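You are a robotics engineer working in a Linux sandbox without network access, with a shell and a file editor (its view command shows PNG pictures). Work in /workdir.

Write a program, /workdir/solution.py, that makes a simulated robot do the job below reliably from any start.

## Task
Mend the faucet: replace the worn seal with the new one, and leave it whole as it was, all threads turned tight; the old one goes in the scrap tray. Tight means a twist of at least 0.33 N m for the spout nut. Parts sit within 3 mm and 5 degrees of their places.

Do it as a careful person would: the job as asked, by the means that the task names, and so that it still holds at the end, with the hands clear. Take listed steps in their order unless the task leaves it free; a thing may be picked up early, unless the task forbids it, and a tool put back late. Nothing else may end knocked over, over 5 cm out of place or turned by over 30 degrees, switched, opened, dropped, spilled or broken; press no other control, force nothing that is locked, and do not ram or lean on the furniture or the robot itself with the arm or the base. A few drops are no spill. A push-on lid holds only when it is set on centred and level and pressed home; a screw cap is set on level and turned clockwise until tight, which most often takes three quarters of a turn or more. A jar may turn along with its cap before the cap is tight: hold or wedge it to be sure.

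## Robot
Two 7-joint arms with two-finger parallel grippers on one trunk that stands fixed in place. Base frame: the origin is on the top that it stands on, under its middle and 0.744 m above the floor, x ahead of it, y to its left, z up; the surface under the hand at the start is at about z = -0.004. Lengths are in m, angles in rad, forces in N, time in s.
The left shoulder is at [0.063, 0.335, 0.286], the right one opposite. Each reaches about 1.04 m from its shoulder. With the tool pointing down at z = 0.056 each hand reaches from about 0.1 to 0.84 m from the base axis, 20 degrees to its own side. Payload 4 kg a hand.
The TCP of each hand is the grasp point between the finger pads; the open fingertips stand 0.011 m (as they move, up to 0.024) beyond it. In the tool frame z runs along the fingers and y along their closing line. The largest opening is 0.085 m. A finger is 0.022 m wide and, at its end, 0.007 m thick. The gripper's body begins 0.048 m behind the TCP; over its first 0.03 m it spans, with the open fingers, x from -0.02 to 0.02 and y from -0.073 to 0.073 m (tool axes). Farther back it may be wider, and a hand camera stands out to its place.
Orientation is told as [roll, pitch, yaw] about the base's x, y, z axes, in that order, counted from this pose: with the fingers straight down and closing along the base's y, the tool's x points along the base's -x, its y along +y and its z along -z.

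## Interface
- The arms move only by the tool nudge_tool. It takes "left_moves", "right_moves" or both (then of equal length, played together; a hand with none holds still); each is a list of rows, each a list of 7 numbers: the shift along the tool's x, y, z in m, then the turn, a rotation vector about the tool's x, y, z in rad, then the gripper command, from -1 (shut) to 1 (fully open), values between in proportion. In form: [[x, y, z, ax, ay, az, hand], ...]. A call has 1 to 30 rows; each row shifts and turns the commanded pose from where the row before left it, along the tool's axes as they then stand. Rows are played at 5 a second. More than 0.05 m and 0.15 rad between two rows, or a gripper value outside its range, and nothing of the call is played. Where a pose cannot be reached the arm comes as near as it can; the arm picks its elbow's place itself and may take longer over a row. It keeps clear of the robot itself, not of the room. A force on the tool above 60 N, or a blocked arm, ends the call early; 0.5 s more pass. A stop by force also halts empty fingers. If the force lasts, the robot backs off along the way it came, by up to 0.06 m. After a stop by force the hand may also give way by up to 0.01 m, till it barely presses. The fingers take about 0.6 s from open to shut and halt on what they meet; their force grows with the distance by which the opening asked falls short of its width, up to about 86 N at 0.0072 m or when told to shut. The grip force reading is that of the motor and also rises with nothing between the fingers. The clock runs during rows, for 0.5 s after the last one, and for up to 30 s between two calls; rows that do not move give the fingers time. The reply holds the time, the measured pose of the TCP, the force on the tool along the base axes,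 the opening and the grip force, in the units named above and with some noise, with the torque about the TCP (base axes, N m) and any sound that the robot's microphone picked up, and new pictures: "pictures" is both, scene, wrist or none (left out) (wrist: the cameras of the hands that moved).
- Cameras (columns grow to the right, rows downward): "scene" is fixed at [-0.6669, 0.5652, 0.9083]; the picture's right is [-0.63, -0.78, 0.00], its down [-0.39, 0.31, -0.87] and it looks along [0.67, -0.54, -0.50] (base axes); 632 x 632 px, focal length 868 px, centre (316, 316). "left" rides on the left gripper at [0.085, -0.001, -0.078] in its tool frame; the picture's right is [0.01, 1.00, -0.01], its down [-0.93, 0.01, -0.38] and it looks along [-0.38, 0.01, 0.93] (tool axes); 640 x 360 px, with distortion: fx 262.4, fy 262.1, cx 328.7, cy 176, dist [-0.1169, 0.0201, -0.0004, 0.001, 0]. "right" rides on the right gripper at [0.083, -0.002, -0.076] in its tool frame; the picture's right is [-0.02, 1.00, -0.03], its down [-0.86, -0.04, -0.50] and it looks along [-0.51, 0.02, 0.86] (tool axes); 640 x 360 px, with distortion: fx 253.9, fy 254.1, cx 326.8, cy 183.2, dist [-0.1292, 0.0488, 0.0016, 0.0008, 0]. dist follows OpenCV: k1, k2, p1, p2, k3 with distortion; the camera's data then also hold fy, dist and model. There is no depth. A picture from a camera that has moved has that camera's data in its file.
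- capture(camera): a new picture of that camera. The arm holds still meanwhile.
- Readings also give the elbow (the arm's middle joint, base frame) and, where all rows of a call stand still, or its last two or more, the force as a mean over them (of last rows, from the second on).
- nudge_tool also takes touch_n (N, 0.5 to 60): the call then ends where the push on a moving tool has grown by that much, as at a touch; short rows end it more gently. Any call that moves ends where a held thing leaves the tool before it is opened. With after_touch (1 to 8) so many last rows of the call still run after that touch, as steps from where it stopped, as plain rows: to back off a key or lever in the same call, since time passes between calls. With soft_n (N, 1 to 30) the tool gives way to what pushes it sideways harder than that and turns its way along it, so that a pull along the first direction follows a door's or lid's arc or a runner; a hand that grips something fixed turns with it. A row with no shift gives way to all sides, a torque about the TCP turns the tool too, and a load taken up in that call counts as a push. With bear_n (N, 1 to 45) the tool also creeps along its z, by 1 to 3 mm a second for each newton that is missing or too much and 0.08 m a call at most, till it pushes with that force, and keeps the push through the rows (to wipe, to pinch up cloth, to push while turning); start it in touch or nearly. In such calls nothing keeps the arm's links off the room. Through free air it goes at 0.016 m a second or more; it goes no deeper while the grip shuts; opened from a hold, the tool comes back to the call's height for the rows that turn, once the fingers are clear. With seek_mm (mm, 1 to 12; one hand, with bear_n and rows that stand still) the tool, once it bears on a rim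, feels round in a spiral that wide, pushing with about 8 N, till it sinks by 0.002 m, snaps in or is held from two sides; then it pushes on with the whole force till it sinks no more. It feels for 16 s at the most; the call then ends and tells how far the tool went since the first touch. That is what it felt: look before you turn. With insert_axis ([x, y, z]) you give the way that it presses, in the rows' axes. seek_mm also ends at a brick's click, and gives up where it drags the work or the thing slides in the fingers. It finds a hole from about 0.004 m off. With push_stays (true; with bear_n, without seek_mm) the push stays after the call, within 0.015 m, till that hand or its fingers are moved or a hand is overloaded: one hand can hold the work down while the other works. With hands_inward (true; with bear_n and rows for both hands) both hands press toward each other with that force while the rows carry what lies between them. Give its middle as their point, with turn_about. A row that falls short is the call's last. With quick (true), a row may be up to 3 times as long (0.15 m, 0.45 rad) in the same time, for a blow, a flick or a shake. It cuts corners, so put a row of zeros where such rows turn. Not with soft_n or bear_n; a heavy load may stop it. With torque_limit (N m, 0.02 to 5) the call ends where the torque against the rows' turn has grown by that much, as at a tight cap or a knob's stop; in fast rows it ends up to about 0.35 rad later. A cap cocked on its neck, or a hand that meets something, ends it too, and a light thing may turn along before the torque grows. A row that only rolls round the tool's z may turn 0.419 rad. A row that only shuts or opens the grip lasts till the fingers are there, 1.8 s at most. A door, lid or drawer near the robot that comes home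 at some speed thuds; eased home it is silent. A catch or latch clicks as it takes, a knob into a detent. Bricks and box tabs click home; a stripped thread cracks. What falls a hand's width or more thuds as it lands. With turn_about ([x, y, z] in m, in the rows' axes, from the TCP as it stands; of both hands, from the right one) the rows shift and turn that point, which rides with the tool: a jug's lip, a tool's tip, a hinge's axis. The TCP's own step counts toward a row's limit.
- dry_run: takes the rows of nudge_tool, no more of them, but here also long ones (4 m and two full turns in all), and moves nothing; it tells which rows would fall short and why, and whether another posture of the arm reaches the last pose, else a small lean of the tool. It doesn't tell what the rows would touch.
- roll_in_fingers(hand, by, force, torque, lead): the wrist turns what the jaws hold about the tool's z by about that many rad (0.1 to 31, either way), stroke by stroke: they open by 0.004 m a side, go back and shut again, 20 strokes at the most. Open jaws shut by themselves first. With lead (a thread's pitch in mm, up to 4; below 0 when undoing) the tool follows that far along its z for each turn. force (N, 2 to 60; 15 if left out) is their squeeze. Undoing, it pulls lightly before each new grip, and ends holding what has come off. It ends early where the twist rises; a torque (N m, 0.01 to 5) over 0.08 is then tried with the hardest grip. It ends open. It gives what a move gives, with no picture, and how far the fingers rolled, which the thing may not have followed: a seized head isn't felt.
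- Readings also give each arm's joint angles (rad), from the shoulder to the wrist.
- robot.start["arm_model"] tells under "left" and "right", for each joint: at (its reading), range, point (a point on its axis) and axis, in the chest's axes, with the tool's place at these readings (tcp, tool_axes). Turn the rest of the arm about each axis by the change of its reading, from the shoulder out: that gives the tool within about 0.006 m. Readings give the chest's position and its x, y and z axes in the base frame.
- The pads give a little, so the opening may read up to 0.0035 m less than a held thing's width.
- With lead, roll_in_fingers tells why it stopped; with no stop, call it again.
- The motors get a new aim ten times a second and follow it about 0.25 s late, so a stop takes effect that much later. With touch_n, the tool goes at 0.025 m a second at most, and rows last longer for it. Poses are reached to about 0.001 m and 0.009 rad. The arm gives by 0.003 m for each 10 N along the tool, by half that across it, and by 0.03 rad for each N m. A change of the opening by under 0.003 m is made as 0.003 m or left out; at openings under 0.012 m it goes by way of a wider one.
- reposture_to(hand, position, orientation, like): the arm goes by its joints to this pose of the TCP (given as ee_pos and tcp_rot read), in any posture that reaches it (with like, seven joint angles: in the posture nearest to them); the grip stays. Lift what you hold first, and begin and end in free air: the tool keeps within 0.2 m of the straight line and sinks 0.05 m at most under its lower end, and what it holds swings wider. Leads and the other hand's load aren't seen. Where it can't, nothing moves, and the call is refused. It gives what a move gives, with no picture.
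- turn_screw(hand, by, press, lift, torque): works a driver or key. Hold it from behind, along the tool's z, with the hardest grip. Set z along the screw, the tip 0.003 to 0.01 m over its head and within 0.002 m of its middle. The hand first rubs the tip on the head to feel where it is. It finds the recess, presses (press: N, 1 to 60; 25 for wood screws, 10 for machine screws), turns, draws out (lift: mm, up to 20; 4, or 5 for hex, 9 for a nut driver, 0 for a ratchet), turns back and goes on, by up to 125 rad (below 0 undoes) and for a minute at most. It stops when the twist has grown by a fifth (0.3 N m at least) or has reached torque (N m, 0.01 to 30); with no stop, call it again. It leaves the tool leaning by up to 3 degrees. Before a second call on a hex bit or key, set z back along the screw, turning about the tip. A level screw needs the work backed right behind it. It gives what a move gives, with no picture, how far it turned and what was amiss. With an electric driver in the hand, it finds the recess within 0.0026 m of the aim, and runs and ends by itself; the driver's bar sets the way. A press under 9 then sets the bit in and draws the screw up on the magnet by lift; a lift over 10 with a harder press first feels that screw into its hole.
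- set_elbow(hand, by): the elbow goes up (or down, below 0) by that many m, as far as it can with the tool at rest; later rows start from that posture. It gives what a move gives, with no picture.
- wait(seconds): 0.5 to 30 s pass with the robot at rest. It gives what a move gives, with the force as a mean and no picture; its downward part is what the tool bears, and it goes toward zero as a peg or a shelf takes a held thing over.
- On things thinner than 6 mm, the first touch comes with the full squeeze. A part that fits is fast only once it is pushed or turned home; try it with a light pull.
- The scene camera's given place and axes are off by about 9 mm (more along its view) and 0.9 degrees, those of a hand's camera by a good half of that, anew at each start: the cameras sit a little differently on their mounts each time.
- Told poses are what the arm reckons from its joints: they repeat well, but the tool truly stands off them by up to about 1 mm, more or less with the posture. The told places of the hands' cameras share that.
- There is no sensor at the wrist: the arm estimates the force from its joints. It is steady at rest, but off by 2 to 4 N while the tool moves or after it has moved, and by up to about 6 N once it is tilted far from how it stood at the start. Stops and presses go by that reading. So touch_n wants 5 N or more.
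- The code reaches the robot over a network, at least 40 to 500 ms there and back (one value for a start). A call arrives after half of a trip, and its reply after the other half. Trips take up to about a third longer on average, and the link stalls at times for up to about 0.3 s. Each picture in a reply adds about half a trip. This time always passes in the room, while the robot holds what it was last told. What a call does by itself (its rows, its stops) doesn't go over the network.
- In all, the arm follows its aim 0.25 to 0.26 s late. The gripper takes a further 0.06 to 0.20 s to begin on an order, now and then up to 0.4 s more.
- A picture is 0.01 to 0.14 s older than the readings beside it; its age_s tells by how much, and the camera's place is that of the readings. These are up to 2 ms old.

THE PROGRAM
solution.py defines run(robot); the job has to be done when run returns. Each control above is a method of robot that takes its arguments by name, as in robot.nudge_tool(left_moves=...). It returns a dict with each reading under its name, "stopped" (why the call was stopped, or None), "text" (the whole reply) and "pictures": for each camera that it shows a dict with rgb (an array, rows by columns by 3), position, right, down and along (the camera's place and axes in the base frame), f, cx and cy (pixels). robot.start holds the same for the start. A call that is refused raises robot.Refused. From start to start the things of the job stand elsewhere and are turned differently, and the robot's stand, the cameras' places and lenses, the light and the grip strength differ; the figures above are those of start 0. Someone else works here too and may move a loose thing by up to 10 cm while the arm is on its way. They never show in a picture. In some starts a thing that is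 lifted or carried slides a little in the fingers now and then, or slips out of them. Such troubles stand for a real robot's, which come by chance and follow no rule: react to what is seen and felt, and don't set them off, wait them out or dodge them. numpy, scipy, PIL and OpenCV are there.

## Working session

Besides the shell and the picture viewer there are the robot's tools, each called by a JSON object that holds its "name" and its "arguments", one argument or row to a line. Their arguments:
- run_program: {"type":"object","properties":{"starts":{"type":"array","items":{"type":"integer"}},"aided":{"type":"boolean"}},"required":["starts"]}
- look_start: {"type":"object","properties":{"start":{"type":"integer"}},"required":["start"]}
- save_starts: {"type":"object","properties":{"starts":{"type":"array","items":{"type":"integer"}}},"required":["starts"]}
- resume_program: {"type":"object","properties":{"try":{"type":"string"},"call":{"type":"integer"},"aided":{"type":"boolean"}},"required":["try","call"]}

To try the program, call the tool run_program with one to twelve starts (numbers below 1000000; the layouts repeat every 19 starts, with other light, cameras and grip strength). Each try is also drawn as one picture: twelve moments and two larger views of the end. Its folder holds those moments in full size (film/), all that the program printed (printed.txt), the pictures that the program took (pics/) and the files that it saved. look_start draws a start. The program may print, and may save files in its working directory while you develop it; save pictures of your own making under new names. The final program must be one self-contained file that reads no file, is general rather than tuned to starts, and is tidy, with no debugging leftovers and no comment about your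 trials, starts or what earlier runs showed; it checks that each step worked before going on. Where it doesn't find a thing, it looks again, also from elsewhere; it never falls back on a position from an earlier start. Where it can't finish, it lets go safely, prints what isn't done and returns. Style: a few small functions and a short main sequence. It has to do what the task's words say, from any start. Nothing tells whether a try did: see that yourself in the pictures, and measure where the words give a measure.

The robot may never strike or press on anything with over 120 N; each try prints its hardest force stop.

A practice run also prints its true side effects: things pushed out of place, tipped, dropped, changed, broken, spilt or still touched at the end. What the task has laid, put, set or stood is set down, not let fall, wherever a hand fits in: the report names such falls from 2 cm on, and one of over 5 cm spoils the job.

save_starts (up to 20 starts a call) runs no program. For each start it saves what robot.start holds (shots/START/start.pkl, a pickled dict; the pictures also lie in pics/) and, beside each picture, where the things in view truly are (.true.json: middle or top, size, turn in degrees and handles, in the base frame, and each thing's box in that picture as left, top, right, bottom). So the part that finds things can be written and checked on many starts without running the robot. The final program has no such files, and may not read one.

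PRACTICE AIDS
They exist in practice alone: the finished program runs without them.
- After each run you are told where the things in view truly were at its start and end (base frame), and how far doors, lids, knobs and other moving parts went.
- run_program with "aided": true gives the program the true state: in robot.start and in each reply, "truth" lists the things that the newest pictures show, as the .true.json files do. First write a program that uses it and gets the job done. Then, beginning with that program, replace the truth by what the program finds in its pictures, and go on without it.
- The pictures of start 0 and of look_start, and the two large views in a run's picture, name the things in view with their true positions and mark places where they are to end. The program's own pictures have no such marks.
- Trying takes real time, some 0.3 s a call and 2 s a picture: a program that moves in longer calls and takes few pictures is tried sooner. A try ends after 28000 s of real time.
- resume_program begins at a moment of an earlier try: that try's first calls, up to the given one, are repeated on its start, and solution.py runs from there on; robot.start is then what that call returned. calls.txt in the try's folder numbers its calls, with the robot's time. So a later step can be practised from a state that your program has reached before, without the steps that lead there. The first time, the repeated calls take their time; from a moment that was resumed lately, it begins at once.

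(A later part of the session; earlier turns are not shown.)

```bash
cd /workdir && cat src/p0_base.py src/p1_hand.py src/p2_view.py src/p3_find.py
```

```text
"""Mend the faucet: strip it, swap the worn seal for the new one and build it up again."""
from collections import namedtuple
from contextlib import suppress
from functools import partial

import cv2
import numpy as np
from scipy import ndimage, optimize, signal
from scipy.spatial.distance import cdist
from scipy.spatial.transform import Rotation

UP = np.array([0.0, 0.0, 1.0])
DOWN = np.diag([-1.0, 1.0, -1.0])
DEG = np.pi / 180
BENCH = np.array([0.35, -0.1, 0.0])
MEETING = np.array([0.48, 0.0, 0.38])
DOT_Z, TIPPED_DOT_Z = 0.1985, 0.0281
RED = 0.5
CELL = 0.01
HIGH = 0.37
OVER_STEM = 0.2
BORE = 0.053
LEAD = 0.0015 / (2 * np.pi)
TIGHT = 0.33
YAWS = np.arange(0, 360, 10) * DEG
UPPER_ARM, FOREARM, WRIST = 0.42, 0.314, 0.31
JOINTS_FROM = np.array([-2.6, -0.15, -3, 0.35, -2.8, 0.15, -2.85])
JOINTS_TO = np.array([2.6, 2.1, 3, 2.45, 2.8, 2.0, 2.85])
HAND_BALLS = np.array([[0, 0.055, -0.05, 0.022], [0, -0.055, -0.05, 0.022], [0, 0.035, -0.08, 0.035], [0, -0.035, -0.08, 0.035],
                       [0, 0.04, -0.005, 0.014], [0, -0.04, -0.005, 0.014], [-0.04, 0, -0.08, 0.025], [0.08, 0, -0.085, 0.03],
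                       [0.056, 0.025, -0.165, 0.027], [0.056, -0.025, -0.165, 0.027], *([0, 0, -z, 0.05] for z in (0.14, 0.2, 0.26, 0.31))])

# seat: the height of the part's underside on the faucet; force: the grip that it needs, 0 for rubber;
# hold: the middle of its underside in the tool's axes; rims: the radii of the edges of its top; blues: the range of its blue tint;
# pitch, turn: of the hand against the part; length: how far its rod stands out; lean: how that tips it on the bench.
Part = namedtuple('Part', 'name seat height width force hold rims blues pitch turn length lean', defaults=((-3, 3), 0, 0, 0, 0))
LEVER = Part('faucet lever', 0.175, 0.0235, 0.0317, 90, (0, 0, 0.0265), (0.004, 0.0122), length=0.08, lean=27 * DEG)
DOME = Part('trim dome', 0.154, 0.018, 0.0495, 90, (0, 0, 0.024), (0.0133, 0.0168), (-0.3, 0.3))
NUT = Part('spout nut', 0.139, 0.014, 0.048, 42, (0, 0, 0.0247), (0.0182, 0.0241), (-3, -0.3))
RING = Part('slip ring', 0.13, 0.009, 0.0524, 40, (0, 0, 0.0235), (0.0187, 0.0264), (-0.3, 0.2))
SPOUT = Part('spout', 0.074, 0.056, 0.019, 200, (0.068, 0, 0.051), (0.0187, 0.025), length=0.16, lean=11 * DEG)
WORN_SEAL = Part('worn seal', 0.064, 0.01, 0.054, 0, (0.0098, 0, 0.0222), (0.0187, 0.0268), (-0.6, 0.2), -39 * DEG)
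NEW_SEAL = WORN_SEAL._replace(name='new seal', blues=(0.12, 3))
SLAB = (0.07, 0.08, 0.055)

# Straight stretches, counted out and up from the lever's red dot (the last from the bench): their two ends and their radius.
TUBE = (0.045, -0.0895), (0.12, -0.0585), 0.0092
HANDLE = (0.028, 0.0015), (0.078, 0.014), 0.007
TIPPED_HANDLE = (0.0256, -0.0114), (0.0759, -0.0229), 0.007
TIPPED_TUBE = (0.04, 0.031), (0.12, 0.047), 0.0092

# The parts that can fall over. spans: places on the part (out, up) with half its extent there (out, across, up), in mm;
# lies: the ways in which it comes to rest, as rise, lean, roll and the hub's width; by_rod: the part when it is held by its rod.
Shape = namedtuple('Shape', 'spans lies by_rod')
SHAPES = {LEVER: Shape([(0, 12, 11, 11, 12), (0, 12, -11, 11, 12), (26, 23, 0, 7, 4), (50, 29, 0, 7, 4), (77, 35.5, 0, 7, 4)],
                       [(0.007, 27, 0, 0.0317), (0.016, 6, 90, 0.0245), (0.016, 6, -90, 0.0245), (0.026, -11, 180, 0.0317)],
                       LEVER._replace(width=0.0165, hold=(0.055, 0, 0.04), lean=20 * DEG)),
          SPOUT: Shape([(0, 28, 18, 18, 28), (0, 28, -18, 18, 28), (45, 34, 0, 9, 10), (82, 49, 0, 9, 10), (120, 64, 0, 9, 10), (162, 37, 10, 0, 0)],
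                       [(0.005, 11, 0, 0.05), (0.025, 5, 90, 0.056), (0.025, 5, -90, 0.056), (0.058, -7, 180, 0.05)], SPOUT)}


class Trouble(Exception):
    """A step that could not be done."""


class Astray(Trouble):
    """A part is not where it should be."""


class Misfit(Trouble):
    """A part did not go on as it was held, and has been laid aside."""


class Blocked(Trouble):
    """A hand has met something on its way."""


class OutOfReach(Trouble):
    """An arm cannot get to a pose from the posture that it is in."""


# ---------------------------------------------------------------- geometry

def heading(angle):
    return np.array([np.cos(angle), np.sin(angle), 0.0])


def bearing(v):
    return np.arctan2(v[..., 1], v[..., 0])


def wrap(angle):
    return (angle + np.pi) % (2 * np.pi) - np.pi


def at_height(p, z):
    return np.array([p[0], p[1], z])


def apart(a, b):
    """The level distance between places."""
    return np.linalg.norm((a - b)[..., :2], axis=-1)


def attitude(yaw, pitch=0.0, roll=0.0):
    """Tool axes. The hand camera faces along yaw; a negative pitch lowers it."""
    return Rotation.from_euler('xyz', [roll, pitch, yaw]).as_matrix() @ DOWN


def angles(R):
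    """Yaw, pitch and roll of the tool axes R."""
    return Rotation.from_matrix(R @ DOWN).as_euler('xyz')[::-1]


def turned(R, turn):
    return R @ Rotation.from_rotvec(turn).as_matrix()


def turn_between(R, S):
    return Rotation.from_matrix(R.T @ S).as_rotvec()


def fingertip(gap):
    """How far the fingertips stand beyond the TCP at this opening."""
    return 0.011 + 0.05715 * (np.sqrt(1 - (gap / 0.1143 - 0.094) ** 2) - 0.759)


# ---------------------------------------------------------------- arms

class Hand:
    """One arm: its readings, its commanded pose (p, R) and its moves."""

    def __init__(self, robot, name, readings):
        self.robot, self.name, self.readings = robot, name, readings
        self.side = 1 if name == 'left' else -1
        self.shoulder = np.array([0.06, 0.33 * self.side, 0.286])
        self.aside = np.array([0.36, 0.48 * self.side, 0.45]), attitude(-self.side * 90 * DEG, 10 * DEG)
        self.opening = 0.085
        self.mount = np.zeros(6)
        self.strength = self.bench = self.load = None
        self.heard = ''
        self.p, self.R = self.measured()

    def read(self, key):
        return np.array(self.readings[f'{self.name}_{key}'])

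    def measured(self):
        return self.read('ee_pos'), attitude(*self.read('tcp_rot')[::-1])

    def note(self, reply):
        self.readings.update(reply)
        self.heard = reply.get('heard') or self.heard

    def look(self):
        return View(self, self.robot.capture(camera=self.name)['pictures'][self.name])

    def joints(self, p, R):
        """The joint angles that give a pose with the elbow straight up."""
        mirror = np.diag([1, -self.side, 1])
        wrist = (p - WRIST * R[:, 2] - self.shoulder) @ mirror
        bend = np.arccos(np.clip(((wrist ** 2).sum(-1) - UPPER_ARM ** 2 - FOREARM ** 2) / (2 * UPPER_ARM * FOREARM), -1, 1))
        lean = np.arctan2(apart(wrist, 0), wrist[..., 2]) - np.arctan2(np.sin(bend), UPPER_ARM / FOREARM + np.cos(bend))
        rest = mirror @ R.T @ mirror @ Rotation.from_euler('yz', np.transpose([lean + bend, bearing(wrist)])).as_matrix()
        return np.transpose([bearing(wrist), lean, 0 * lean, bend, -bearing(rest[..., 2, :]), np.arccos(rest[..., 2, 2]), bearing(rest[..., 2])])

    def ease(self, p, R):
        """How far a pose keeps the joints from their ends and the wrist from the other arm, in rad; below 0 it is out of reach."""
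        q = self.joints(p, R)
        from_other_arm = apart(p - WRIST * R[:, 2], self.shoulder * [1, -1, 1])
        return np.minimum(np.minimum(q - JOINTS_FROM, JOINTS_TO - q).min(-1), 5 * (from_other_arm - 0.16))

    def route(self, p, R, height):
        """Poses up to a height, round the arm's base and down to a pose; the hand winds the way that its last joint can go."""
        def coordinates(p, R):
            wrist = p - WRIST * R[:, 2] - self.shoulder
            return np.array([np.hypot(*wrist[:2]), bearing(wrist), p[2], *angles(R)])

        def pose(u):
            R = attitude(*u[3:])
            return at_height(self.shoulder + u[0] * heading(u[1]) + WRIST * R[:, 2], u[2]), R

        a, b = coordinates(self.p, self.R), coordinates(p, R)
        b[3] = a[3] + wrap(b[3] - a[3])
        corners = np.array([a, *([min(u[0], 0.59), u[1], max(u[2], height), u[3], 0, 0] for u in (a, b) if height), b])
        way = np.concatenate(np.linspace(corners[:-1], corners[1:], 9, axis=1))
        twist = np.unwrap([self.read('joint angles')[6], *(self.joints(*pose(u))[6] for u in way)])[-1]
        corners[len(corners) // 2:, 3] += self.side * (twist - wrap(twist))
        poses = []
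        for a, b in zip(corners, corners[1:]):
            length = 8 * np.linalg.norm(np.diff([pose(u)[0] for u in np.linspace(a, b, 9)], axis=0), axis=1).max()
            count = 1 + int(max(length / 0.04, np.abs(b[3:] - a[3:]).sum() / 0.145))
            poses += [pose(u) for u in np.linspace(a, b, count + 1)[1:]] + [pose(b)]
        return poses

    def straight(self, p, step):
        count = 1 + int(np.linalg.norm(p - self.p) / step)
        return [(q, self.R) for q in np.linspace(self.p, p, count + 1)[1:]]

    def play(self, poses, **options):
        """Goes through closely spaced poses; gives the reason if the robot stopped early."""
        for first in range(0, len(poses), 30):
            rows = []
            for p, R in poses[first:first + 30]:
                row = np.round([*(self.R.T @ (p - self.p)), *turn_between(self.R, R), self.opening / 0.0425 - 1], 4)
                self.p, self.R = self.p + self.R @ row[:3], turned(self.R, row[3:6])
                rows.append(row.tolist())
            self.note(self.robot.nudge_tool(**{self.name + '_moves': rows}, **options))
            stop = self.readings['stopped'] or next((key for key in self.readings if 'out of reach' in key), None)
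            if stop:
                p, R = self.measured()
                self.p, self.R = (at_height(self.p, p[2]), self.R) if "row's line" in stop else (p, R)
                return stop
        return None

    def fly(self, poses, **options):
        """A move through free air, after which the measured pose corrects the commanded one."""
        if stop := self.play(poses, **options):
            raise (Astray if 'left the tool' in stop else OutOfReach if 'out of reach' in stop else Blocked)(stop)
        p, R = self.measured()
        self.p, self.R = self.p + 0.3 * (p - self.p), turned(self.R, 0.1 * turn_between(self.R, R))

    def follow_route(self, p, R, height, warily):
        poses = self.route(p, R, height)
        free = max(k for k, (q, _) in enumerate(poses, 1) if q[2] > 0.3 or not warily)
        self.fly(poses[:free])
        if poses[free:]:
            self.fly(poses[free:], touch_n=14)

    def travel(self, p, R, height=HIGH, warily=False):
        """Goes to a pose; an arm that falls short on the way, or whose wrist is folded backwards, is unwound first."""
        with suppress(OutOfReach):
            if not height or self.read('joint angles')[5] > 0.12:
                return self.follow_route(p, R, height, warily)
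        with suppress(OutOfReach):
            self.line(at_height(self.p, HIGH), 0.03)
        self.swing_aside()
        self.follow_route(p, R, HIGH, warily)

    def line(self, p, step=0.015, **options):
        self.fly(self.straight(p, step), **options)

    def sink(self, z, force=7, step=0.003, slack=0.025):
        """Goes down towards a height until the push has grown by that force; gives how far over it the hand came to rest."""
        for extra in 0, 1, 3, 5, 7:  # the arm's own friction can pass for a touch
            stop = self.play(self.straight(at_height(self.p, z), step), touch_n=force + extra)
            short = self.measured()[0][2] - z
            if short < slack:
                break
        if not stop and short > 0.0015:
            self.play([(self.p + short * UP, self.R)])
        return short

    def helix(self, angle, p):
        """Poses that turn clockwise about the fingers on the way to a place."""
        shares = np.linspace(0, 1, 2 + int(abs(angle) / 0.4))[1:]
        return [(self.p + share * (p - self.p), turned(self.R, share * angle * UP)) for share in shares]

    def jaws(self, opening):
        self.opening = float(np.clip(opening, 0, 0.085))
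        if self.play([(self.p, self.R)] * 3):
            self.play([(self.p, self.R)] * 3)
        return self.read('finger_gap')

    def swing(self, p, R):
        """Goes by the joints to a pose high up, into the posture that all routes start from; tells whether there was a way."""
        try:
            self.note(self.robot.reposture_to(hand=self.name, position=p.tolist(), orientation=angles(R)[::-1].tolist(),
                                              like=self.joints(p, R).tolist()))
        except self.robot.Refused:
            return False
        self.p, self.R = self.measured()
        return True

    def swing_aside(self):
        if not self.swing(*self.aside):
            self.follow_route(*self.aside, HIGH, False)

    def park(self):
        """Takes the hand and the elbow out of the other arm's way."""
        self.travel(*self.aside)
        if self.side * self.read('elbow')[1] < 0.29:
            self.swing(*self.aside)


# ---------------------------------------------------------------- pictures

class View:
    """A hand camera's picture and where it was taken from."""

    def __init__(self, hand, picture):
        self.hand, self.rgb = hand, picture['rgb'].astype(np.float32)
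        self.focal = np.array([picture['f'], picture.get('fy', picture['f'])])
        self.middle = np.array([picture['cx'], picture['cy']])
        self.lens = picture.get('dist', np.zeros(5))
        self.told = np.array(picture['position']), np.column_stack([picture[k] for k in ('right', 'down', 'along')])

    def camera(self):
        place, axes = self.told
        return place + axes @ self.hand.mount[:3], axes @ Rotation.from_rotvec(self.hand.mount[3:]).as_matrix()

    def project(self, points):
        """Pixels of points; far outside the picture for points that the lens does not take in."""
        place, axes = self.camera()
        x, y, z = np.moveaxis((points - place) @ axes, -1, 0)
        x, y = x / np.maximum(z, 1e-4), y / np.maximum(z, 1e-4)
        k1, k2, p1, p2, k3 = self.lens
        r2 = x * x + y * y
        gain = 1 + r2 * (k1 + r2 * (k2 + r2 * k3)) + 2 * (p1 * y + p2 * x)
        pixels = np.stack([x * gain + p2 * r2, y * gain + p1 * r2], -1) * self.focal + self.middle
        seen = (r2 < 6) & (1 + r2 * (3 * k1 + r2 * (5 * k2 + 7 * r2 * k3)) > 0.2)
        return np.where(seen[..., None], pixels, -9999)

    def sample(self, points, image=None):
        """The picture's values at a grid of points, NaN outside the picture."""
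        pixels = self.project(points).astype(np.float32)
        return cv2.remap(self.rgb if image is None else image, pixels, None, cv2.INTER_LINEAR, borderValue=[np.nan] * 4)


def level_grid(centre, half, step):
    """A square of points round centre; the first index runs along x, the second along y."""
    ticks = np.arange(-round(half / step), round(half / step) + 1) * step
    return centre + np.stack([*np.meshgrid(ticks, ticks, indexing='ij'), np.zeros((len(ticks),) * 2)], -1)


def tint(rgb):
    """Log ratios of red and of blue to green, which shading hardly changes."""
    logs = np.log(rgb + 8)
    return logs[..., ::2] - logs[..., 1:2]


def disc(outer, inner=-1.0):
    """A round or ring-shaped mask, radii in cells."""
    ticks = np.arange(-int(outer), int(outer) + 1)
    radius = np.hypot(ticks, ticks[:, None])
    return ((radius <= outer) & (radius > inner)).astype(np.uint8)


def blur(image, cells):
    return cv2.GaussianBlur(image, (0, 0), cells)


def peak(score):
    return np.unravel_index(np.nanargmax(score), score.shape)


def best_places(grid, votes):
    for _ in range(3):
        place = grid[peak(votes)]
        yield place
        votes[apart(grid, place) < 0.05] = 0


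# ---------------------------------------------------------------- finding the faucet

def dot_likeness(view, grid, step):
    """How much each point of a level grid looks like the lever's red dot on its grey hub."""
    red, blue = np.moveaxis(np.nan_to_num(tint(view.sample(grid))), -1, 0)
    coloured = blur(np.maximum(red, np.abs(blue) - 0.1), 0.0015 / step)
    return blur(red, 0.0015 / step) - cv2.dilate(coloured, disc(0.009 / step, 0.007 / step))


def dot_candidates(views):
    """Places where most pictures agree on a red dot at the lever's height, best first."""
    grid = level_grid(at_height(BENCH, 0.192), 0.5, 0.0015)
    votes = sum(blur(cv2.dilate(dot_likeness(v, grid, 0.0015).clip(0.1, 0.4) - 0.1, disc(10)), 5) for v in views)
    return best_places(grid, votes)


def red_dot(view, near, reach):
    """Where a picture shows the red dot, level with a point and within reach of it, or None."""
    grid = level_grid(near, reach + 0.01, 0.0005)
    likeness = dot_likeness(view, grid, 0.0005) * (apart(grid, near) < reach)
    if likeness.max() < 0.15:
        return None
    centre = grid[peak(likeness)]
    for _ in range(2):
        patch = level_grid(centre, 0.007, 0.00025)
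        rgb = view.sample(patch)
        red = rgb[..., 0] - rgb[..., 1]
        red -= np.median(red[disc(28, 23) > 0])
        weight = (red / np.median(red[disc(28, 8) < disc(28)]) - 0.2).clip(0, 0.6) * disc(28)
        if not weight.sum() > 0:
            return None
        centre = np.tensordot(weight, patch) / weight.sum()
    return centre


def calibrate(views, dot, reach):
    """Fits the dot's place and the cameras' true seats on the hands; gives the dot and the views that agree."""
    seen = [(view, view.project(place)) for view in views if (place := red_dot(view, dot, reach)) is not None]
    hands = list(dict.fromkeys(view.hand for view in views))

    def misses(x):
        for hand, mount in zip(hands, x[3:].reshape(-1, 6)):
            hand.mount = mount * ([0.004] * 3 + [0.007] * 3)
        return [(view.project(dot + 0.02 * x[:3]) - pixel) / 0.5 for view, pixel in seen]

    fit = optimize.least_squares(lambda x: np.concatenate([np.arcsinh(np.ravel(misses(x)) / 2) * 2, x]), np.zeros(3 + 6 * len(hands)))
    return dot + 0.02 * fit.x[:3], [view for (view, _), miss in zip(seen, misses(fit.x)) if np.linalg.norm(miss) < 5]


def rod_likeness(view, roots, ends, radius):
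    """How clearly the picture shows both sides of each of some straight rods."""
    line = roots[:, None] + (ends - roots)[:, None] * np.linspace(0, 1, 24)[:, None]
    across = np.cross((ends - roots)[:, None], line - view.camera()[0])
    across /= np.linalg.norm(across, axis=-1, keepdims=True)
    sides = []
    for side in across, -across:
        step = view.sample(line + (radius + 0.001) * side) - view.sample(line + (radius - 0.001) * side)
        sides.append(np.linalg.norm(step.reshape(len(line), 3, 8, 3).mean(2), axis=-1))
    return np.nan_to_num((sides[0] * sides[1]) ** 0.25).mean(1)


def rod_bearing(views, dot, rod, scale=0.97):
    """The direction in which the lever or the spout leaves the faucet's axis."""
    (near, low), (far, high), radius = rod
    bearings = np.arange(0, 360, 0.25) * DEG
    out = np.array([heading(b) for b in bearings])
    roots, ends = (dot + scale * (r * out + z * UP) for r, z in ((near, low), (far, high)))
    score = ndimage.gaussian_filter1d(sum(rod_likeness(v, roots, ends, scale * radius) for v in views), 4, mode='wrap')
    return bearings[score.argmax()]
```

```bash
cd /workdir && cat src/p4_room.py src/p5_parts.py; sed -n 1,260p src/p6_job.py
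```

```text
# ---------------------------------------------------------------- free space

def bench_colour(views):
    """The commonest warm colour in one camera's pictures of the bench."""
    rgb = np.concatenate([v.sample(level_grid(0.7 * BENCH, 0.3, 0.006), blur(v.rgb, 1.5)).reshape(-1, 3) for v in views])
    rgb = rgb[np.isfinite(rgb[:, 0])]
    tints = tint(rgb)
    counts, reds, blues = np.histogram2d(*tints[tints @ [1, -1] > 0.12].T, bins=120, range=[[-0.6, 0.6], [-0.9, 0.3]])
    i, j = peak(blur(counts, 2))
    rgb = rgb[np.linalg.norm(tints - [reds[i], blues[j]], axis=1) < 0.06]
    return np.median(rgb / (rgb[:, 1:2] + 1), axis=0) * (np.median(rgb[:, 1]) + 1)


def bare_bench(view):
    """1 where the picture shows a wide, smooth stretch of the bench's colour."""
    smooth = blur(view.rgb, 1.2)
    light = np.log((smooth[..., 1] + 8) / (view.hand.bench[1] + 8))
    alike = (np.linalg.norm(tint(smooth) - tint(view.hand.bench), axis=-1) < 0.1) & (np.abs(light + 0.1) < 0.7)
    even = cv2.morphologyEx(light, cv2.MORPH_GRADIENT, disc(2)) < 0.2
    _, labels, stats, _ = cv2.connectedComponentsWithStats(cv2.erode((alike & even).astype(np.uint8), disc(1.5)))
    return ((labels > 0) & (stats[labels, cv2.CC_STAT_AREA] > 5000)).astype(np.float32)


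class Room:
    """What is in the way: the bulk that no line of sight to the bench has cut through, and known things as round-topped posts."""

    def __init__(self, views, known):
        self.cells = np.stack(np.mgrid[-0.3:1.0:CELL, -0.9:0.9:CELL, 0:0.305:CELL], -1)
        self.known = known(self.cells)
        self.seen_through = np.zeros(self.known.shape, int)
        self.posts = {}
        floors = self.carve(views)
        agreed = (floors > 0.9).sum(0) >= np.maximum(3, 0.4 * np.isfinite(floors).sum(0))
        self.bare = ndimage.distance_transform_edt(agreed) * CELL

    def carve(self, views):
        """Clears the lines of sight of some pictures, and what has nothing under it; gives what each shows of the bare bench."""
        floors = []
        for view in views:
            bare = view.sample(self.cells.reshape(len(self.cells), -1, 3), bare_bench(view)).reshape(self.known.shape)
            self.seen_through += bare > 0.9
            floors.append(bare[..., 0])
        pillars = np.logical_and.accumulate(self.seen_through < 3, 2)  # glass or a beige side can pass for the bench in a picture or two
        borne = pillars | (self.seen_through == 0)
        for level in range(1, borne.shape[2]):
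            below = borne[..., level - 1]
            borne[..., level] &= below if level % 2 else ndimage.binary_dilation(below)
        borne &= self.seen_through == 0
        self.bulk = borne | pillars & np.logical_or.accumulate(borne[..., ::-1], 2)[..., ::-1]
        self.measure()
        return np.array(floors)

    def measure(self):
        solid = self.bulk | self.known
        self.space = (ndimage.distance_transform_edt(~solid) - ndimage.distance_transform_edt(solid)) * CELL

    def clear_above(self, place, radius):
        clear = (apart(self.cells, place) < radius) & (self.cells[..., 2] > place[2])
        self.bulk[clear], self.seen_through[clear] = False, 3
        self.measure()

    def reserve(self, place, radius):
        self.bare = np.minimum(self.bare, apart(self.cells[..., 0, :], place) - radius)

    def bare_round(self, places):
        """How far the bench is bare round each place."""
        bare = ndimage.map_coordinates(self.bare, ((places - self.cells[0, 0, 0]) / CELL).T[:2], order=1)
        return np.minimum(bare, self.gaps(places))

    def gaps(self, points, ignoring=()):
        """How much room there is round each point."""
        flat = points.reshape(-1, 3)
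        room = ndimage.map_coordinates(self.space, ((flat - self.cells[0, 0, 0]) / CELL).T, order=1, mode='nearest')
        over = flat[:, 2] - self.cells[0, 0, -1, 2]
        room = np.where(over > 0, np.hypot(room.clip(0), over), room)
        for name, (tops, radii) in self.posts.items():
            if name not in ignoring:
                tops = np.array(tops)
                distance = np.hypot(cdist(flat[:, :2], tops[:, :2]), (flat[:, 2:] - tops[:, 2]).clip(0))
                room = np.minimum(room, (distance - radii).min(1))
        return room.reshape(points.shape[:-1])


# ---------------------------------------------------------------- finding loose things

def mean_over(image, mask):
    return cv2.filter2D(image, -1, mask / mask.sum())


def rim_likeness(rgb, step, rims):
    """How clearly each point of a picture on a level grid is the middle of round edges with these radii."""
    along_x, along_y = np.gradient(blur(np.log(rgb + 20), 0.0005 / step), step, axis=(0, 1))
    edges = np.nan_to_num(((along_x + 1j * along_y) ** 2).sum(-1))
    edges /= np.abs(edges) ** 0.75 + 1
    spokes = level_grid(0, 0.03, step) @ [1, 1j, 0]
    bands = [np.exp(-((np.abs(spokes) - radius) / 0.001) ** 2) for radius in rims]
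    fits = [signal.fftconvolve(edges, band / band.sum() * np.exp(-2j * np.angle(spokes)), 'same').real.clip(0) for band in bands]
    return np.prod(fits, axis=0) ** (1 / len(rims)) / 25


def ring_likeness(rgb, step, rims, blues):
    """The likeness of two rims that have the right colour between them."""
    blue = mean_over(np.nan_to_num(tint(rgb)[..., 1]), disc(rims[1] / step, rims[0] / step))
    return rim_likeness(rgb, step, rims) * (blues[0] < blue) * (blue < blues[1])


def red_rectangles(view):
    """Middles and long directions of the tray-sized red patches in a picture."""
    grid = level_grid(BENCH + 0.015 * UP, 0.66, 0.003)
    mask = cv2.morphologyEx((tint(view.sample(grid))[..., 0] > RED).astype(np.uint8), cv2.MORPH_CLOSE, disc(2))
    for contour in cv2.findContours(mask, cv2.RETR_EXTERNAL, cv2.CHAIN_APPROX_SIMPLE)[0]:
        (column, row), sides, angle = cv2.minAreaRect(contour)
        short, long = 0.003 * np.sort(sides)
        if 0.06 < short < 0.115 and 0.08 < long < 0.14 and cv2.contourArea(cv2.convexHull(contour)) > 0.84 * np.prod(sides):
            yield grid[round(row), round(column)], (90 * (sides[0] > sides[1]) - angle) * DEG


def find_tray(views):
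    """The middle and long direction of the red rectangle that most pictures agree on, or None."""
    seen = np.array([[*place, angle] for view in views for place, angle in red_rectangles(view)])
    if not len(seen):
        return None
    seen = seen[max(cdist(seen[:, :2], seen[:, :2]) < 0.015, key=sum)]
    return np.median(seen[:, :3], axis=0), np.angle(np.exp(2j * seen[:, 3]).sum()) / 2


def blue_rings(views):
    """Places where most pictures agree on a blue ring on the bench, best first."""
    grid = level_grid(BENCH + 0.004 * UP, 0.66, 0.002)
    votes = 0
    for view in views:
        blue = (tint(view.sample(grid)) @ [-1, 1] > 0.45).astype(np.float32)
        hole, band, round_it = (mean_over(blue, mask) for mask in (disc(5), disc(13, 9), disc(20, 17)))
        votes += cv2.dilate((band - hole - round_it).clip(0) ** 2, disc(3))
    return best_places(grid, blur(votes, 2))


def greyness(view):
    """1 where a picture is as colourless as chrome, 0 where it is as warm as the bench."""
    warm = tint(view.hand.bench) @ [1, -1]
    return ((warm - tint(view.rgb) @ [1, -1]) / max(warm, 0.2)).clip(0, 1).astype(np.float32)


def outline_fits(views, grid, middles, halves):
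    """For each yaw, likely places of a chrome part and how clearly both ends of all its spans show there. Span 3 is on its rod."""
    greys = [(view, greyness(view)) for view in views]
    rods = sum(cv2.morphologyEx(np.nan_to_num(v.sample(grid + middles[3] * UP, grey)), cv2.MORPH_TOPHAT, disc(7)) for v, grey in greys)
    spots = grid.reshape(-1, 3)[np.argsort(blur(rods, 1), None)[-2500:]]
    beyond = halves * (0.15 + 0.002 / apart(halves, 0)[:, None])
    probes = np.concatenate([middles + end * (halves + outside * beyond) for outside in (-1, 1) for end in (-1, 1)])
    for yaw in np.arange(0, 360, 4) * DEG:
        turn = attitude(yaw) @ DOWN
        places = spots - at_height(turn @ middles[3], 0)
        seen = np.nan_to_num([v.sample(places[:, None] + probes @ turn.T, grey) for v, grey in greys])
        inside, outside = np.moveaxis(seen.reshape(len(views), len(places), 2, 2, -1), 2, 0)
        without_best_view = np.sort((inside - outside).clip(0).min(2), axis=0)[:-1]
        yield yaw, places, np.exp(np.log(without_best_view.mean(0) + 0.03).mean(1))


# ---------------------------------------------------------------- getting to know the site

class Site:
    """What is known of the bench and the faucet, and which hand does what."""

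    def __init__(self, robot):
        readings = dict(robot.start)
        self.hand, self.helper = self.hands = [Hand(robot, name, readings) for name in ('right', 'left')]
        self.views = [View(hand, robot.start['pictures'][hand.name]) for hand in self.hands]
        self.places = {}  # of the parts that lie about, by name: the place and the yaws at which it can be taken
        self.yaws = {}  # of the hand for each part on the faucet
        self.searched, self.tried = [], []  # places round which, and at which, a missing part has been looked for
        self.strokes = 0  # through which the nut stayed on its thread
        self.skew = 0  # by which the lever turns as it is pressed on
        self.room = self.foot = self.facing = self.scale = None

    def on_axis(self, height):
        return self.foot + self.scale * height * UP

    def in_slab(self, points):
        return (np.abs((points - self.foot) @ attitude(self.facing)) < SLAB).all(-1)

    def note_place(self, part, place, yaw=0.0):
        self.places[part.name] = place, [yaw] if part.length else YAWS
        self.room.posts[part.name] = [place, place + 0.65 * part.length * heading(yaw)], 0.03

    def forget_place(self, part):
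        self.places.pop(part.name, None)
        self.room.posts.pop(part.name, None)

    def note_spout(self):
        """Notes that the spout stands out from the faucet."""
        self.room.posts[SPOUT.name] = [self.foot + out * heading(self.yaws[SPOUT]) + 0.12 * UP for out in (0.06, 0.11, 0.15)], 0.035

    def untried(self, part, places):
        """Tells for each place whether a missing part may be there."""
        off_others = [apart(places, place) > 0.035 for name, (place, _) in self.places.items() if name != part.name]
        return np.all(off_others + [apart(places, place) > 0.012 for place in (self.foot, *self.tried)], axis=0)

    def end_search(self):
        self.searched, self.tried = [], []

    def margin(self, hand, p, R, ignoring=()):
        """How far a hand keeps from things and from its joints' ends at one or many places."""
        ease = np.minimum(hand.ease(p, R), hand.ease(p + 0.14 * UP, R))
        gap = (self.room.gaps(p[..., None, :] + HAND_BALLS[:, :3] @ R.T, ignoring) - HAND_BALLS[:, 3]).min(-1)
        return np.minimum(gap, np.where(ease > 0, 0.15 * ease, ease - 1)) + 0.005 * ease

    def roomiest(self, hand, poses, ignoring=()):
        return max(poses, key=lambda pose: self.margin(hand, *pose, ignoring))

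    def access(self, hand, part, places, yaws):
        """The margin of the best grasp of a part at one or many places."""
        return np.max([self.margin(hand, *grasp(part, places, yaw, part.lean), [part.name]) for yaw in yaws], axis=0)

    def free_spot(self, hand, part, later=()):
        """A bare place near the faucet, and the yaws there, at which a hand can lay a part and later hands can take it."""
        spots = self.room.cells[self.room.bare > 0.04, 0] + self.foot[2] * UP
        if not len(spots):
            raise Trouble('no bare place was found on the bench')
        choices, scores = YAWS[:, None] if part.length else [YAWS], []
        for yaws in choices:
            margins = [self.room.bare_round(spots + out * heading(yaws[0])) - 0.04 for out in np.arange(0, part.length + 0.01, 0.04)]
            margins += [self.access(*use, spots, yaws) for use in [(hand, part), *later]]
            scores.append(np.min(margins, axis=0).clip(max=0.035) - 0.04 * apart(spots, self.foot))
        choice, spot = peak(np.array(scores))
        return spots[spot], choices[choice]

    def make_way(self, hand):
        """Sends the other hand aside."""
        for other in self.hands:
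            if other is not hand and apart(other.p, other.aside[0]) > 0.01:
                other.park()


def grasp(part, place, yaw, lean=0.0):
    """The hand's pose when it holds a part that rests at a place, level or tipped."""
    R = attitude(yaw + part.turn, part.pitch + lean)
    return place + np.sin(lean) * part.width / 2 * UP - R @ part.hold, R


def descend(site, hand, poses, height, ignoring=()):
    """Feels its way down to a height over the roomiest of some poses, and gives its place; a hand that meets something turns away."""
    while poses:
        p, R = site.roomiest(hand, poses, ignoring)
        with suppress(Blocked):
            hand.travel(p + height * UP, R, warily=True)
            return p
        poses = [(q, S) for q, S in poses if np.linalg.norm(turn_between(R, S)) > 1 and site.margin(hand, q, S, ignoring) > -0.01]
    raise Blocked('something is in the way')


def survey(site):
    """Pictures of the bench from both hands, and a try of how hard they grip."""
    for hand in site.hands:
        hand.jaws(0)
        hand.strength = np.clip(hand.read('finger_force'), 35, 90)
        hand.jaws(0.02)
        hand.swing_aside()
        site.views.append(hand.look())
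    for hand in site.hands:
        for x, y, z in (0.55, 0.22, 0.42), (0.24, 0.12, 0.45):
            hand.travel(np.array([x, y * hand.side, z]), attitude(-hand.side * 90 * DEG), None)
            site.views.append(hand.look())
        hand.travel(*hand.aside, None)
        hand.bench = bench_colour([view for view in site.views if view.hand is hand])


def look_round(hand, place):
    """Pictures of the bench round a place, from high up and from all sides."""
    views = []
    for yaw in bearing(place - hand.shoulder) + np.linspace(-135, 135, 4) * DEG:
        out = place - 0.08 * heading(yaw) - hand.shoulder
        p = hand.shoulder + np.clip(apart(out, 0), 0.33, 0.5) * heading(np.clip(bearing(out), -1.2, 1.2))
        hand.travel(at_height(p, HIGH), attitude(yaw + bearing(p - hand.shoulder) - bearing(place - hand.shoulder)))
        views.append(hand.look())
    return views


def circle(site, hand, dot):
    """Close pictures of the faucet's top from all round."""
    site.make_way(hand)
    stances = [(0, (0.05, -0.07, 0.09)), (25, (0, 0.05, 0.14)), (-25, (0.03, 0, 0.1)),
               (0, (0.03, 0.08, 0.08)), (25, (0, 0, 0.09)), (0, (0.01, 0, 0.06))]
    views = []
    for k, turn in enumerate(np.linspace(-130, 130, 6) * DEG):
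        for pitch, offset in stances[k:] + stances[:k]:
            R = attitude(bearing(hand.shoulder - dot) - hand.side * turn, pitch * DEG)
            if hand.ease(dot - R @ offset, R) > 0.05:
                hand.travel(dot - R @ offset, R, None if views else HIGH)
                views.append(hand.look())
                break
    return views


def find_faucet(site):
    """Finds the red dot on the faucet's axis and the ways that lever and spout point; the hand on the spout's side helps."""
    for dot in dot_candidates(site.views):
        dot, _ = calibrate(site.views, dot, 0.03)
        close = circle(site, site.helper, dot) + circle(site, site.hand, dot)
        site.views += close
        dot, agreeing = calibrate(site.views, dot, 0.02)
        if sum(view in agreeing for view in close) > len(close) / 2:
            site.facing, spout = rod_bearing(site.views, dot, HANDLE), rod_bearing(site.views, dot, TUBE)
            site.yaws = {LEVER: site.facing, SPOUT: spout}
            site.helper, site.hand = sorted(site.hands, key=lambda hand: abs(wrap(bearing(hand.shoulder - dot) - spout)))
            return dot
    raise Trouble('the faucet was not found')


def map_bench(site, dot):
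    """Finds the new seal and maps what stands on the bench."""
    site.make_way(site.hand)
    site.views += look_round(site.hand, next(blue_rings(site.views)))
    seal, foot = at_height(next(blue_rings(site.views)), 0), at_height(dot, 0)
    site.foot = foot
    site.room = room = Room(site.views, site.in_slab)
    lever, spout = heading(site.facing), heading(site.yaws[SPOUT])
    for out in 0, 0.04 * lever, 0.06 * spout, 0.12 * spout:
        room.clear_above(foot + out + 0.045 * UP, 0.075)
    room.posts['arms'] = [at_height(hand.shoulder, 0.6) for hand in site.hands], 0.07
    room.posts['column'] = [foot + 0.17 * UP], 0.035
    room.posts[LEVER.name] = [foot + 0.06 * lever + 0.19 * UP], 0.03
    site.note_spout()
    room.clear_above(seal - CELL * UP, 0.04)
    site.note_place(NEW_SEAL, seal)


def feel_bench(site, dot):
    """Feels the bench's height, which with the dot's height tells the faucet's size."""
    hand = site.hand
    site.make_way(hand)
    spot, yaws = site.free_spot(hand, RING)
    descend(site, hand, [grasp(RING, spot, yaw) for yaw in yaws], 0.035)
    site.foot[2] = min(hand.sink(0, force, 0.002, 0.04) for force in (7, 9)) - fingertip(hand.read('finger_gap'))
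    site.scale = (dot[2] - site.foot[2]) / DOT_Z
    site.places[NEW_SEAL.name][0][2] = site.foot[2]
    if abs(site.foot[2]) > 0.02:
        raise Trouble('the bench was not felt where it was seen')


# ---------------------------------------------------------------- looking for parts

def likeness(site, view, part, grid, step):
    """How much each point of a grid on the bench looks like the place under a part's top."""
    if part is LEVER:
        top = grid + site.scale * TIPPED_DOT_Z * UP
        glare = cv2.erode((np.nan_to_num(view.sample(top)).min(-1) - 160) / 60, disc(0.006 / step)).clip(0, 1)  # it pales the dot
        return (3 + 24 * glare) * dot_likeness(view, top, step).clip(0)
    gain = 1.8 if part.name == WORN_SEAL.name else 1  # it is as dull as the bench
    return gain * ring_likeness(view.sample(grid + site.scale * part.height * UP), step, site.scale * np.array(part.rims), part.blues)


def spot_of(site, part):
    """The place on the bench under the middle of a part's top."""
    place, yaws = site.places[part.name]
    return place + site.scale * part.height * np.sin(part.lean) * heading(yaws[0])


def sight(site, view, part):
    """Tells whether a close picture shows a part where it should lie, and notes its exact place."""
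    spot, yaw = spot_of(site, part), site.places[part.name][1][0]
    grid = level_grid(spot, 0.05, 0.0005)
    score = likeness(site, view, part, grid, 0.0005) * (apart(grid, spot) < 0.02)
    best = peak(blur(score, 2))
    if score[best] < 0.43 or apart(grid[best], spot) > 0.016:
        return False
    if part is LEVER:
        yaw = rod_bearing([view], grid[best] + site.scale * TIPPED_DOT_Z * UP, TIPPED_HANDLE)
    elif part is SPOUT:
        yaw = rod_bearing([view], grid[best], TIPPED_TUBE)
    site.note_place(part, grid[best] - site.scale * part.height * np.sin(part.lean) * heading(yaw), yaw)
    return True


def look_again(site, hand, place):
    """A picture with the hand at a place, from another side than the last one."""
    descend(site, hand, [(place, attitude(angles(hand.R)[0] + turn)) for turn in YAWS[9:28]], 0)
    return hand.look()


def lying(part, lie):
    """Where a fallen part's underside is, from the bench under its hub, and its axes."""
    axes = attitude(0, lie[1] * DEG, lie[2] * DEG) @ DOWN
    return at_height(-axes[:, 2] * part.height / 2, lie[0]), axes


def fallen_pose(site, views, part, centre, reach, upright=False):
    """How well the pictures show the lever or the spout within reach of a place, and its place, yaw and lie."""
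    fits, spans, grid = [], np.array(SHAPES[part].spans) / 1000, level_grid(centre, 0.1 + 0.6 * reach, 0.002)
    for lie in SHAPES[part].lies[:1 if upright else None]:
        origin, axes = lying(part, lie)
        middles, halves = origin + spans[:, :2] @ axes.T[::2], spans[:, 2:] @ axes.T * [1, 1, 0]
        for yaw, places, scores in outline_fits(views, grid, site.scale * middles, site.scale * halves):
            scores *= site.untried(part, places) * ~site.in_slab(places) * (1 - (apart(places, centre) / reach) ** 2)
            fits.append((scores.max(), places[scores.argmax()], yaw, lie))
    return max(fits, key=lambda fit: fit[0])


def look_over(site, place):
    """Pictures round a place from the free hand that is best placed for it."""
    hand = min((hand for hand in site.hands if not hand.load), key=lambda hand: abs(apart(hand.shoulder, place) - 0.42))
    site.make_way(hand)
    site.room.carve(views := look_round(hand, place))
    return views


def likeliest_top(site, views, part):
    """The place on the bench or the slab over which most pictures show a part's top, and whether they show it clearly."""
    grid = level_grid(at_height(BENCH, site.foot[2]), 0.66, 0.0015)
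    grid[site.in_slab(grid), 2] += site.scale * SLAB[2]
    votes = np.array([cv2.dilate(likeness(site, view, part, grid, 0.0015).clip(0, 1), disc(2)) ** 2 for view in views])
    votes = blur((votes.sum(0) - 0.8 * votes.max(0)) * site.untried(part, grid), 1)
    return grid[peak(votes)], votes.max() > 0.55


def search(site, part):
    """Looks round, farther afield each time; gives the likeliest place of a missing part."""
```

```bash
cd /workdir && sed -n 260,580p src/p6_job.py
```

```text
    """Looks round, farther afield each time; gives the likeliest place of a missing part."""
    lost_at, count = (site.searched or site.places.get(part.name, [site.foot]))[0], len(site.searched)
    site.searched.append(centre := lost_at + 0.14 * np.sqrt(count % 7) * heading(2.4 * count))
    views = look_over(site, centre)
    place, clear = likeliest_top(site, views, part)
    return place if clear or not part.length else fallen_pose(site, views, part, centre, 0.45)[1]


def find_fallen(site, part):
    """The place, yaw and lie of the lever or the spout: the first that is clearly seen, else the best of several looks."""
    fits = []
    for _ in range(7):
        views = look_over(site, near := search(site, part))
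        top, clear = likeliest_top(site, views, part)
        score, *pose = fallen_pose(site, views, part, top if clear else near, 0.04, clear and part is LEVER)
        if score > (0.14 if clear else 0.25):
            site.end_search()
            return pose
        site.tried.append(pose[0])
        fits.append((score, pose))
    score, pose = max(fits, key=lambda fit: fit[0])
    if score < 0.12:
        raise Trouble(f'the {part.name} was not found')
    return pose


# ---------------------------------------------------------------- taking parts

def straddle(site, hand, part, p, spare=0.02):
    """Lowers the open fingers round a part; tells whether they got all the way down."""
    hand.jaws(site.scale * part.width + spare)
    hand.line(at_height(p, min(hand.p[2], p[2] + 0.03)))
    return hand.sink(p[2], 10, 0.004, 0.003) < 0.004


def check_hold(site, hand, part):
    if hand.read('finger_force') < 1.5 or part.force and abs(hand.read('finger_gap') - site.scale * part.width) > 0.004:
        raise Astray(f'the {part.name} is not in the fingers')


def grip(site, hand, part):
    hand.jaws(site.scale * part.width - (0.0085 * part.force / hand.strength or 0.01))
    check_hold(site, hand, part)
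    hand.load = part


def cradle(hand, gap, detour):
    """Sets the fingers to a gap at which a seal is held, yet slides on the column; they need a run-up for each try."""
    for _ in range(5):
        if abs(hand.jaws(gap) - gap) < 0.00055:
            return
        hand.jaws(gap + detour)
    hand.jaws(gap)


def tamp(site, hand, seal, p):
    """Pushes a seal down onto its seat with the fingertips, which also tells that it is there."""
    hand.jaws(0.83 * site.scale * seal.width)
    short = hand.sink(p[2] - 0.003, 7, 0.005, 0.018)
    hand.line(hand.p + 0.005 * UP)
    if not 0.005 < short < 0.018:
        raise Astray(f'the {seal.name} is not on its seat')


def over_faucet(site, hand, part):
    """Brings the hand over the faucet's stem; gives its place when the part is on its seat."""
    if part not in site.yaws:
        poses = [grasp(part, site.on_axis(part.seat), yaw) for yaw in YAWS]
        site.yaws[part] = angles(site.roomiest(hand, poses, ['column', SPOUT.name, NEW_SEAL.name])[1])[0]
    hand.travel(*grasp(part, site.on_axis(OVER_STEM + 0.035), site.yaws[part]))
    return grasp(part, site.on_axis(part.seat), site.yaws[part])[0]


def comes_along(hand, tug, slack):
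    """Tugs at what is held and tells whether it follows."""
    start, before = hand.p, hand.measured()[0]
    hand.play(hand.straight(start + tug * UP, 0.004))
    free = hand.measured()[0][2] - before[2] > tug - slack
    if not free:
        hand.play([(start, hand.R)])
    return free


def lift_off(site, hand, part):
    """Draws a held part up over the stem. The robot may take a light hold for a loss, so the check comes at the top."""
    start, top = hand.p, grasp(part, site.on_axis(OVER_STEM + 0.005), 0)[0][2]
    for z, step in (min(start[2] + 0.024, top), 0.004), (top, 0.007), (top, 0.007):
        with suppress(Astray):
            hand.line(at_height(start, z), step)
    grip(site, hand, part)


def grip_seal(site, hand, seal, p):
    """Pinches the seal on its seat, which tells its middle and its width, and then holds it lightly."""
    tamp(site, hand, seal, p)
    straddle(site, hand, seal, p, 0.01)
    before, across = hand.read('ee_pos'), hand.R[:, 1]
    pinched = hand.jaws(0.89 * site.scale * seal.width)
    hand.play([(hand.p + 0.8 * (hand.read('ee_pos') - before) @ across * across, hand.R)])
    hand.jaws(pinched + 0.007)
    cradle(hand, pinched + 0.00075, 0.007)
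    hand.load = seal


def pull_off(site, hand, part):
    """Takes a pushed-on or loose part off the faucet; a lever that sits too tight is taken by its rod, where the pads hold better."""
    p = over_faucet(site, hand, part)
    if part.force:
        straddle(site, hand, part, p, 0.05 if part is SPOUT else 0.018)
        grip(site, hand, part)
    else:
        grip_seal(site, hand, part, p)
    if part is LEVER and not comes_along(hand, 0.024, 0.005):
        let_go(site, hand, part, 0.03)
        site.yaws[SHAPES[part].by_rod] = site.yaws[part]
        pull_off(site, hand, SHAPES[part].by_rod)
    else:
        lift_off(site, hand, part)


def hover(site, hand, part):
    """Brings the open hand over a part that lies about; gives its place for the grasp."""
    place, yaws = site.places[part.name]
    if site.access(hand, part, place, yaws) > -0.04:
        with suppress(Trouble):
            return descend(site, hand, [grasp(part, place, yaw, part.lean) for yaw in yaws], 0.06, [part.name])
    raise Astray(f'the {part.name} is out of reach')


def pick_up(site, hand, part):
    """Picks a part up after a close look, from a second side if the first does not show it."""
    hand.jaws(0.085)
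    site.tried.append(spot := spot_of(site, part))
    hover(site, hand, part)
    if not sight(site, hand.look(), part):
        if not sight(site, look_again(site, hand, spot + 0.13 * UP), part):
            raise Astray(f'the {part.name} was not found')
        hover(site, hand, part)
    site.end_search()
    place, yaws = site.places[part.name]
    p, R = grasp(part, place, yaws[0] if part.length else angles(hand.R)[0], part.lean)
    hand.travel(p + 0.04 * UP, R, None)
    if not straddle(site, hand, part, p):
        raise Astray(f'the {part.name} is not between the fingers')
    grip(site, hand, part)
    hand.line(hand.p + 0.04 * UP)


def slanted(part, pitch, turn):
    """The part as it is held round its middle, with the hand at another slant."""
    depth = max(part.hold[2], 0.0232)
    return part._replace(pitch=pitch, turn=turn, lean=0, hold=(-0.66 * depth * np.sin(pitch), 0, depth))


def best_hold(site, part):
    """The free hand and the slant with which a part that lies about is best got at."""
    holds = [slanted(part, pitch * DEG, turn) for pitch in (0, -18, 18, -35, 35) for turn in ((0, np.pi) if part.length else [0])]
    uses = [(hand, hold) for hold in holds for hand in site.hands if not hand.load]
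    return max(uses, key=lambda use: min(site.access(*use, *site.places[part.name]), 0.015))


def lay_out(site, hand, part):
    """Moves a round part into the open, unless this hand can get at it."""
    (arm, hold), where = best_hold(site, part), site.places[part.name]
    if site.access(hand, part, *where) < min(0.004, site.access(arm, hold, *where)):
        move(site, arm, hold, partial(lay_aside, later=[(hand, part)]))
        site.make_way(hand)


def keep_room(site, hand, part):
    """Keeps other parts from being laid where the hand will be when it picks this one up."""
    p, R = site.roomiest(hand, [grasp(part, spot_of(site, part), yaw) for yaw in YAWS], [part.name])
    for *centre, radius in HAND_BALLS[HAND_BALLS[:, 2] > -0.1]:
        site.room.reserve(p + R @ centre, radius)


def take(site, hand, part):
    if part.name in site.places:
        if not part.length:
            lay_out(site, hand, part)
        pick_up(site, hand, part)
    elif part is NUT:
        unscrew(site, hand)
    else:
        pull_off(site, hand, part)


# ---------------------------------------------------------------- putting parts

def let_go(site, hand, part, rise, spare=0.012):
    hand.jaws(site.scale * part.width + spare)
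    hand.load = None
    hand.line(hand.p + rise * UP)


def lay_aside(site, hand, part, later=()):
    """Sets a held part down on a bare place of the bench; it is let go only once the bench bears it."""
    for _ in range(4):
        spot, yaws = site.free_spot(hand, part, later)
        with suppress(Blocked):
            p = descend(site, hand, [grasp(part, spot, yaw, part.lean) for yaw in yaws], 0.035)
            short = hand.sink(p[2] - 0.007)
            check_hold(site, hand, part)
            if 0.002 < short < 0.021 + 0.07 * part.length:
                let_go(site, hand, part, 0.06)
                return site.note_place(part, spot, yaws[0])
        site.room.reserve(spot, 0.04)
    raise Trouble(f'no place was found for the {part.name}')


def hold_aside(site, hand, part):
    hand.park()
    check_hold(site, hand, part)


def scrap(site, hand, seal):
    """Lays the worn seal in the tray, with the fingers opening along its length."""
    tray, floor = find_tray(site.views), site.foot
    for _ in range(4):
        if tray:
            floor = at_height(tray[0], site.foot[2] + 0.003)
            site.room.clear_above(floor + 0.02 * UP, 0.055)
            yaws = tray[1] + YAWS[np.abs(np.sin(YAWS)) > 0.75]
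            p = descend(site, hand, [grasp(seal, floor + 0.02 * UP, yaw, lean * DEG) for yaw in yaws for lean in (14, 24)], 0.07)
            if (tray := find_tray([hand.look()])) and apart(tray[0], floor) < 0.015:
                break
        tray = find_tray(look_round(hand, floor))
    else:
        raise Trouble('the scrap tray was not found')
    hand.line(p + at_height(tray[0] - floor, 0.02))
    short = hand.sink(p[2] - 0.024, slack=0.018)
    check_hold(site, hand, seal)
    if short > 0.018:
        raise Trouble('the worn seal does not go into the scrap tray')
    let_go(site, hand, seal, 0.06, 0.005)
    site.note_place(seal, floor := at_height(tray[0], floor[2]))
    if not 0.4 < np.mean(tint(hand.look().sample(level_grid(floor, 0.034, 0.002)))[..., 0] > RED) < 0.92:
        raise Astray('the worn seal is not in the scrap tray')


def slip_on(site, hand, seal):
    """Slides the new seal down the column, and eases the hold where it binds."""
    site.yaws[seal] = site.yaws[WORN_SEAL]
    p = over_faucet(site, hand, seal)
    hand.line(p + site.scale * 0.112 * UP)
    cradle(hand, 0.933 * site.scale * seal.width, -0.006)
    for _ in range(5):
        if hand.sink(p[2], 7, 0.004, 1) < 0.006:
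            break
        if hand.read('finger_force') > 8:
            cradle(hand, hand.read('finger_gap') + 0.0005, -0.006)
    let_go(site, hand, seal, 0.018)
    tamp(site, hand, seal, p)


def hub_top(site, view, bottom):
    """Where a picture shows the three edges and the plain band on top of the spout's hub, whose underside should be at a place."""
    *rims, flat = site.scale * np.array([0.0193, 0.0211, 0.0248, 0.0227])
    near = bottom + site.scale * BORE * UP
    grids = np.array([level_grid(near + rise * UP, 0.044, 0.0004) for rise in np.arange(-0.01, 0.0141, 0.001)])
    scores = [rim_likeness(rgb, 0.0004, rims) - rim_likeness(rgb, 0.0004, [flat]) / 2 for rgb in map(view.sample, grids)]
    return grids[peak(scores * (apart(grids, near) < 0.014) * (1 - 8 * np.abs(grids - near)[..., 2]))]


def hub_bottom(site, view, top):
    """Where a picture shows the lower edge of the hub's bore. The edges of its top, of the column and of the seal are left out."""
    def off_sight(p):
        eye = view.camera()[0]
        return apart(eye + (rims - eye) * (p - eye)[2] / (near - eye)[2], p) / site.scale

    near, light = top - site.scale * BORE * UP, blur(np.log(view.rgb + 20), 0.8)
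    grid, spokes = level_grid(near, 0.012, 0.0004), np.array([heading(angle) for angle in np.arange(0, 360, 3) * DEG])
    middles = grid[apart(grid, near) < 0.012]
    rims = middles[:, None] + site.scale * SPOUT.rims[0] * spokes
    across, along = (np.linalg.norm(view.sample(rims + way / 2000, light) - view.sample(rims - way / 2000, light), axis=-1)
                     for way in (spokes, np.cross(spokes, UP)))
    counts = (off_sight(top) < 0.0175) & (off_sight(site.on_axis(DOME.seat)) > 0.0195) & (off_sight(site.on_axis(SPOUT.seat)) > 0.03)
    return middles[np.nansum(counts * (across - 1.5 * along).clip(0) ** 0.75, 1).argmax()]


def aim_spout(site, hand, bottom, goal):
    """Sights down the bore of the spout, which may have slid in the fingers, and brings it upright with its underside at a goal."""
    view, (p, R), yaw = hand.look(), hand.measured(), site.yaws[SPOUT]
    top = hub_top(site, view, bottom)
    bottom = hub_bottom(site, view, top)
    upright = attitude(yaw, angles(R)[1] - (top - bottom) @ heading(yaw) / SPOUT.height)
    hand.travel(goal - upright @ R.T @ (bottom - p), upright, None)


def fit_spout(site, hand, spout):
    """Lowers the spout by sight. It would turn in the fingers before a catch is felt, so a look tells that it is on the column."""
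    over_faucet(site, hand, spout)
    way = [site.on_axis(height) for height in (OVER_STEM + 0.035, OVER_STEM + 0.005, OVER_STEM, OVER_STEM - 0.01, 0.143)]
    for _ in range(3):
        for bottom, goal in zip(way, way[1:-1]):
            aim_spout(site, hand, bottom, goal)
        check_hold(site, hand, spout)
        hold = hand.p - way[-2]
        hand.sink((way[-1] + hold)[2], 6, 0.002, 0.012)
        if hub_top(site, hand.look(), way[-1])[2] < site.on_axis(0.2)[2]:
            if hand.sink((site.on_axis(spout.seat - 0.002) + hold)[2], 6, slack=0.015) < 0.015:
                let_go(site, hand, spout, 0.045)
                return site.note_spout()
        hand.line(way[0] + hold)
    lay_aside(site, hand, spout._replace(pitch=angles(hand.R)[1], hold=tuple(-hold @ hand.R)))
    raise Misfit('the spout did not go onto the column')


def lower_onto(site, hand, part, proud=0.0):
    """Lowers a held part down the faucet's axis until it rests that much over its seat; feels for the way where it catches."""
    p = over_faucet(site, hand, part)
    hand.line(p + site.scale * (OVER_STEM - part.seat) * UP)
    for attempt, allowed in enumerate((0.016, 0.021, 0.024)):
        if attempt:
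            hand.play([(hand.p, hand.R)] * 3, bear_n=10, seek_mm=5)
            hand.p, hand.R = hand.measured()
        short = hand.sink(p[2] + proud - 0.012, slack=1)
        check_hold(site, hand, part)
        if 0.002 < short < allowed:
            return
    rise_clear(site, hand)
```

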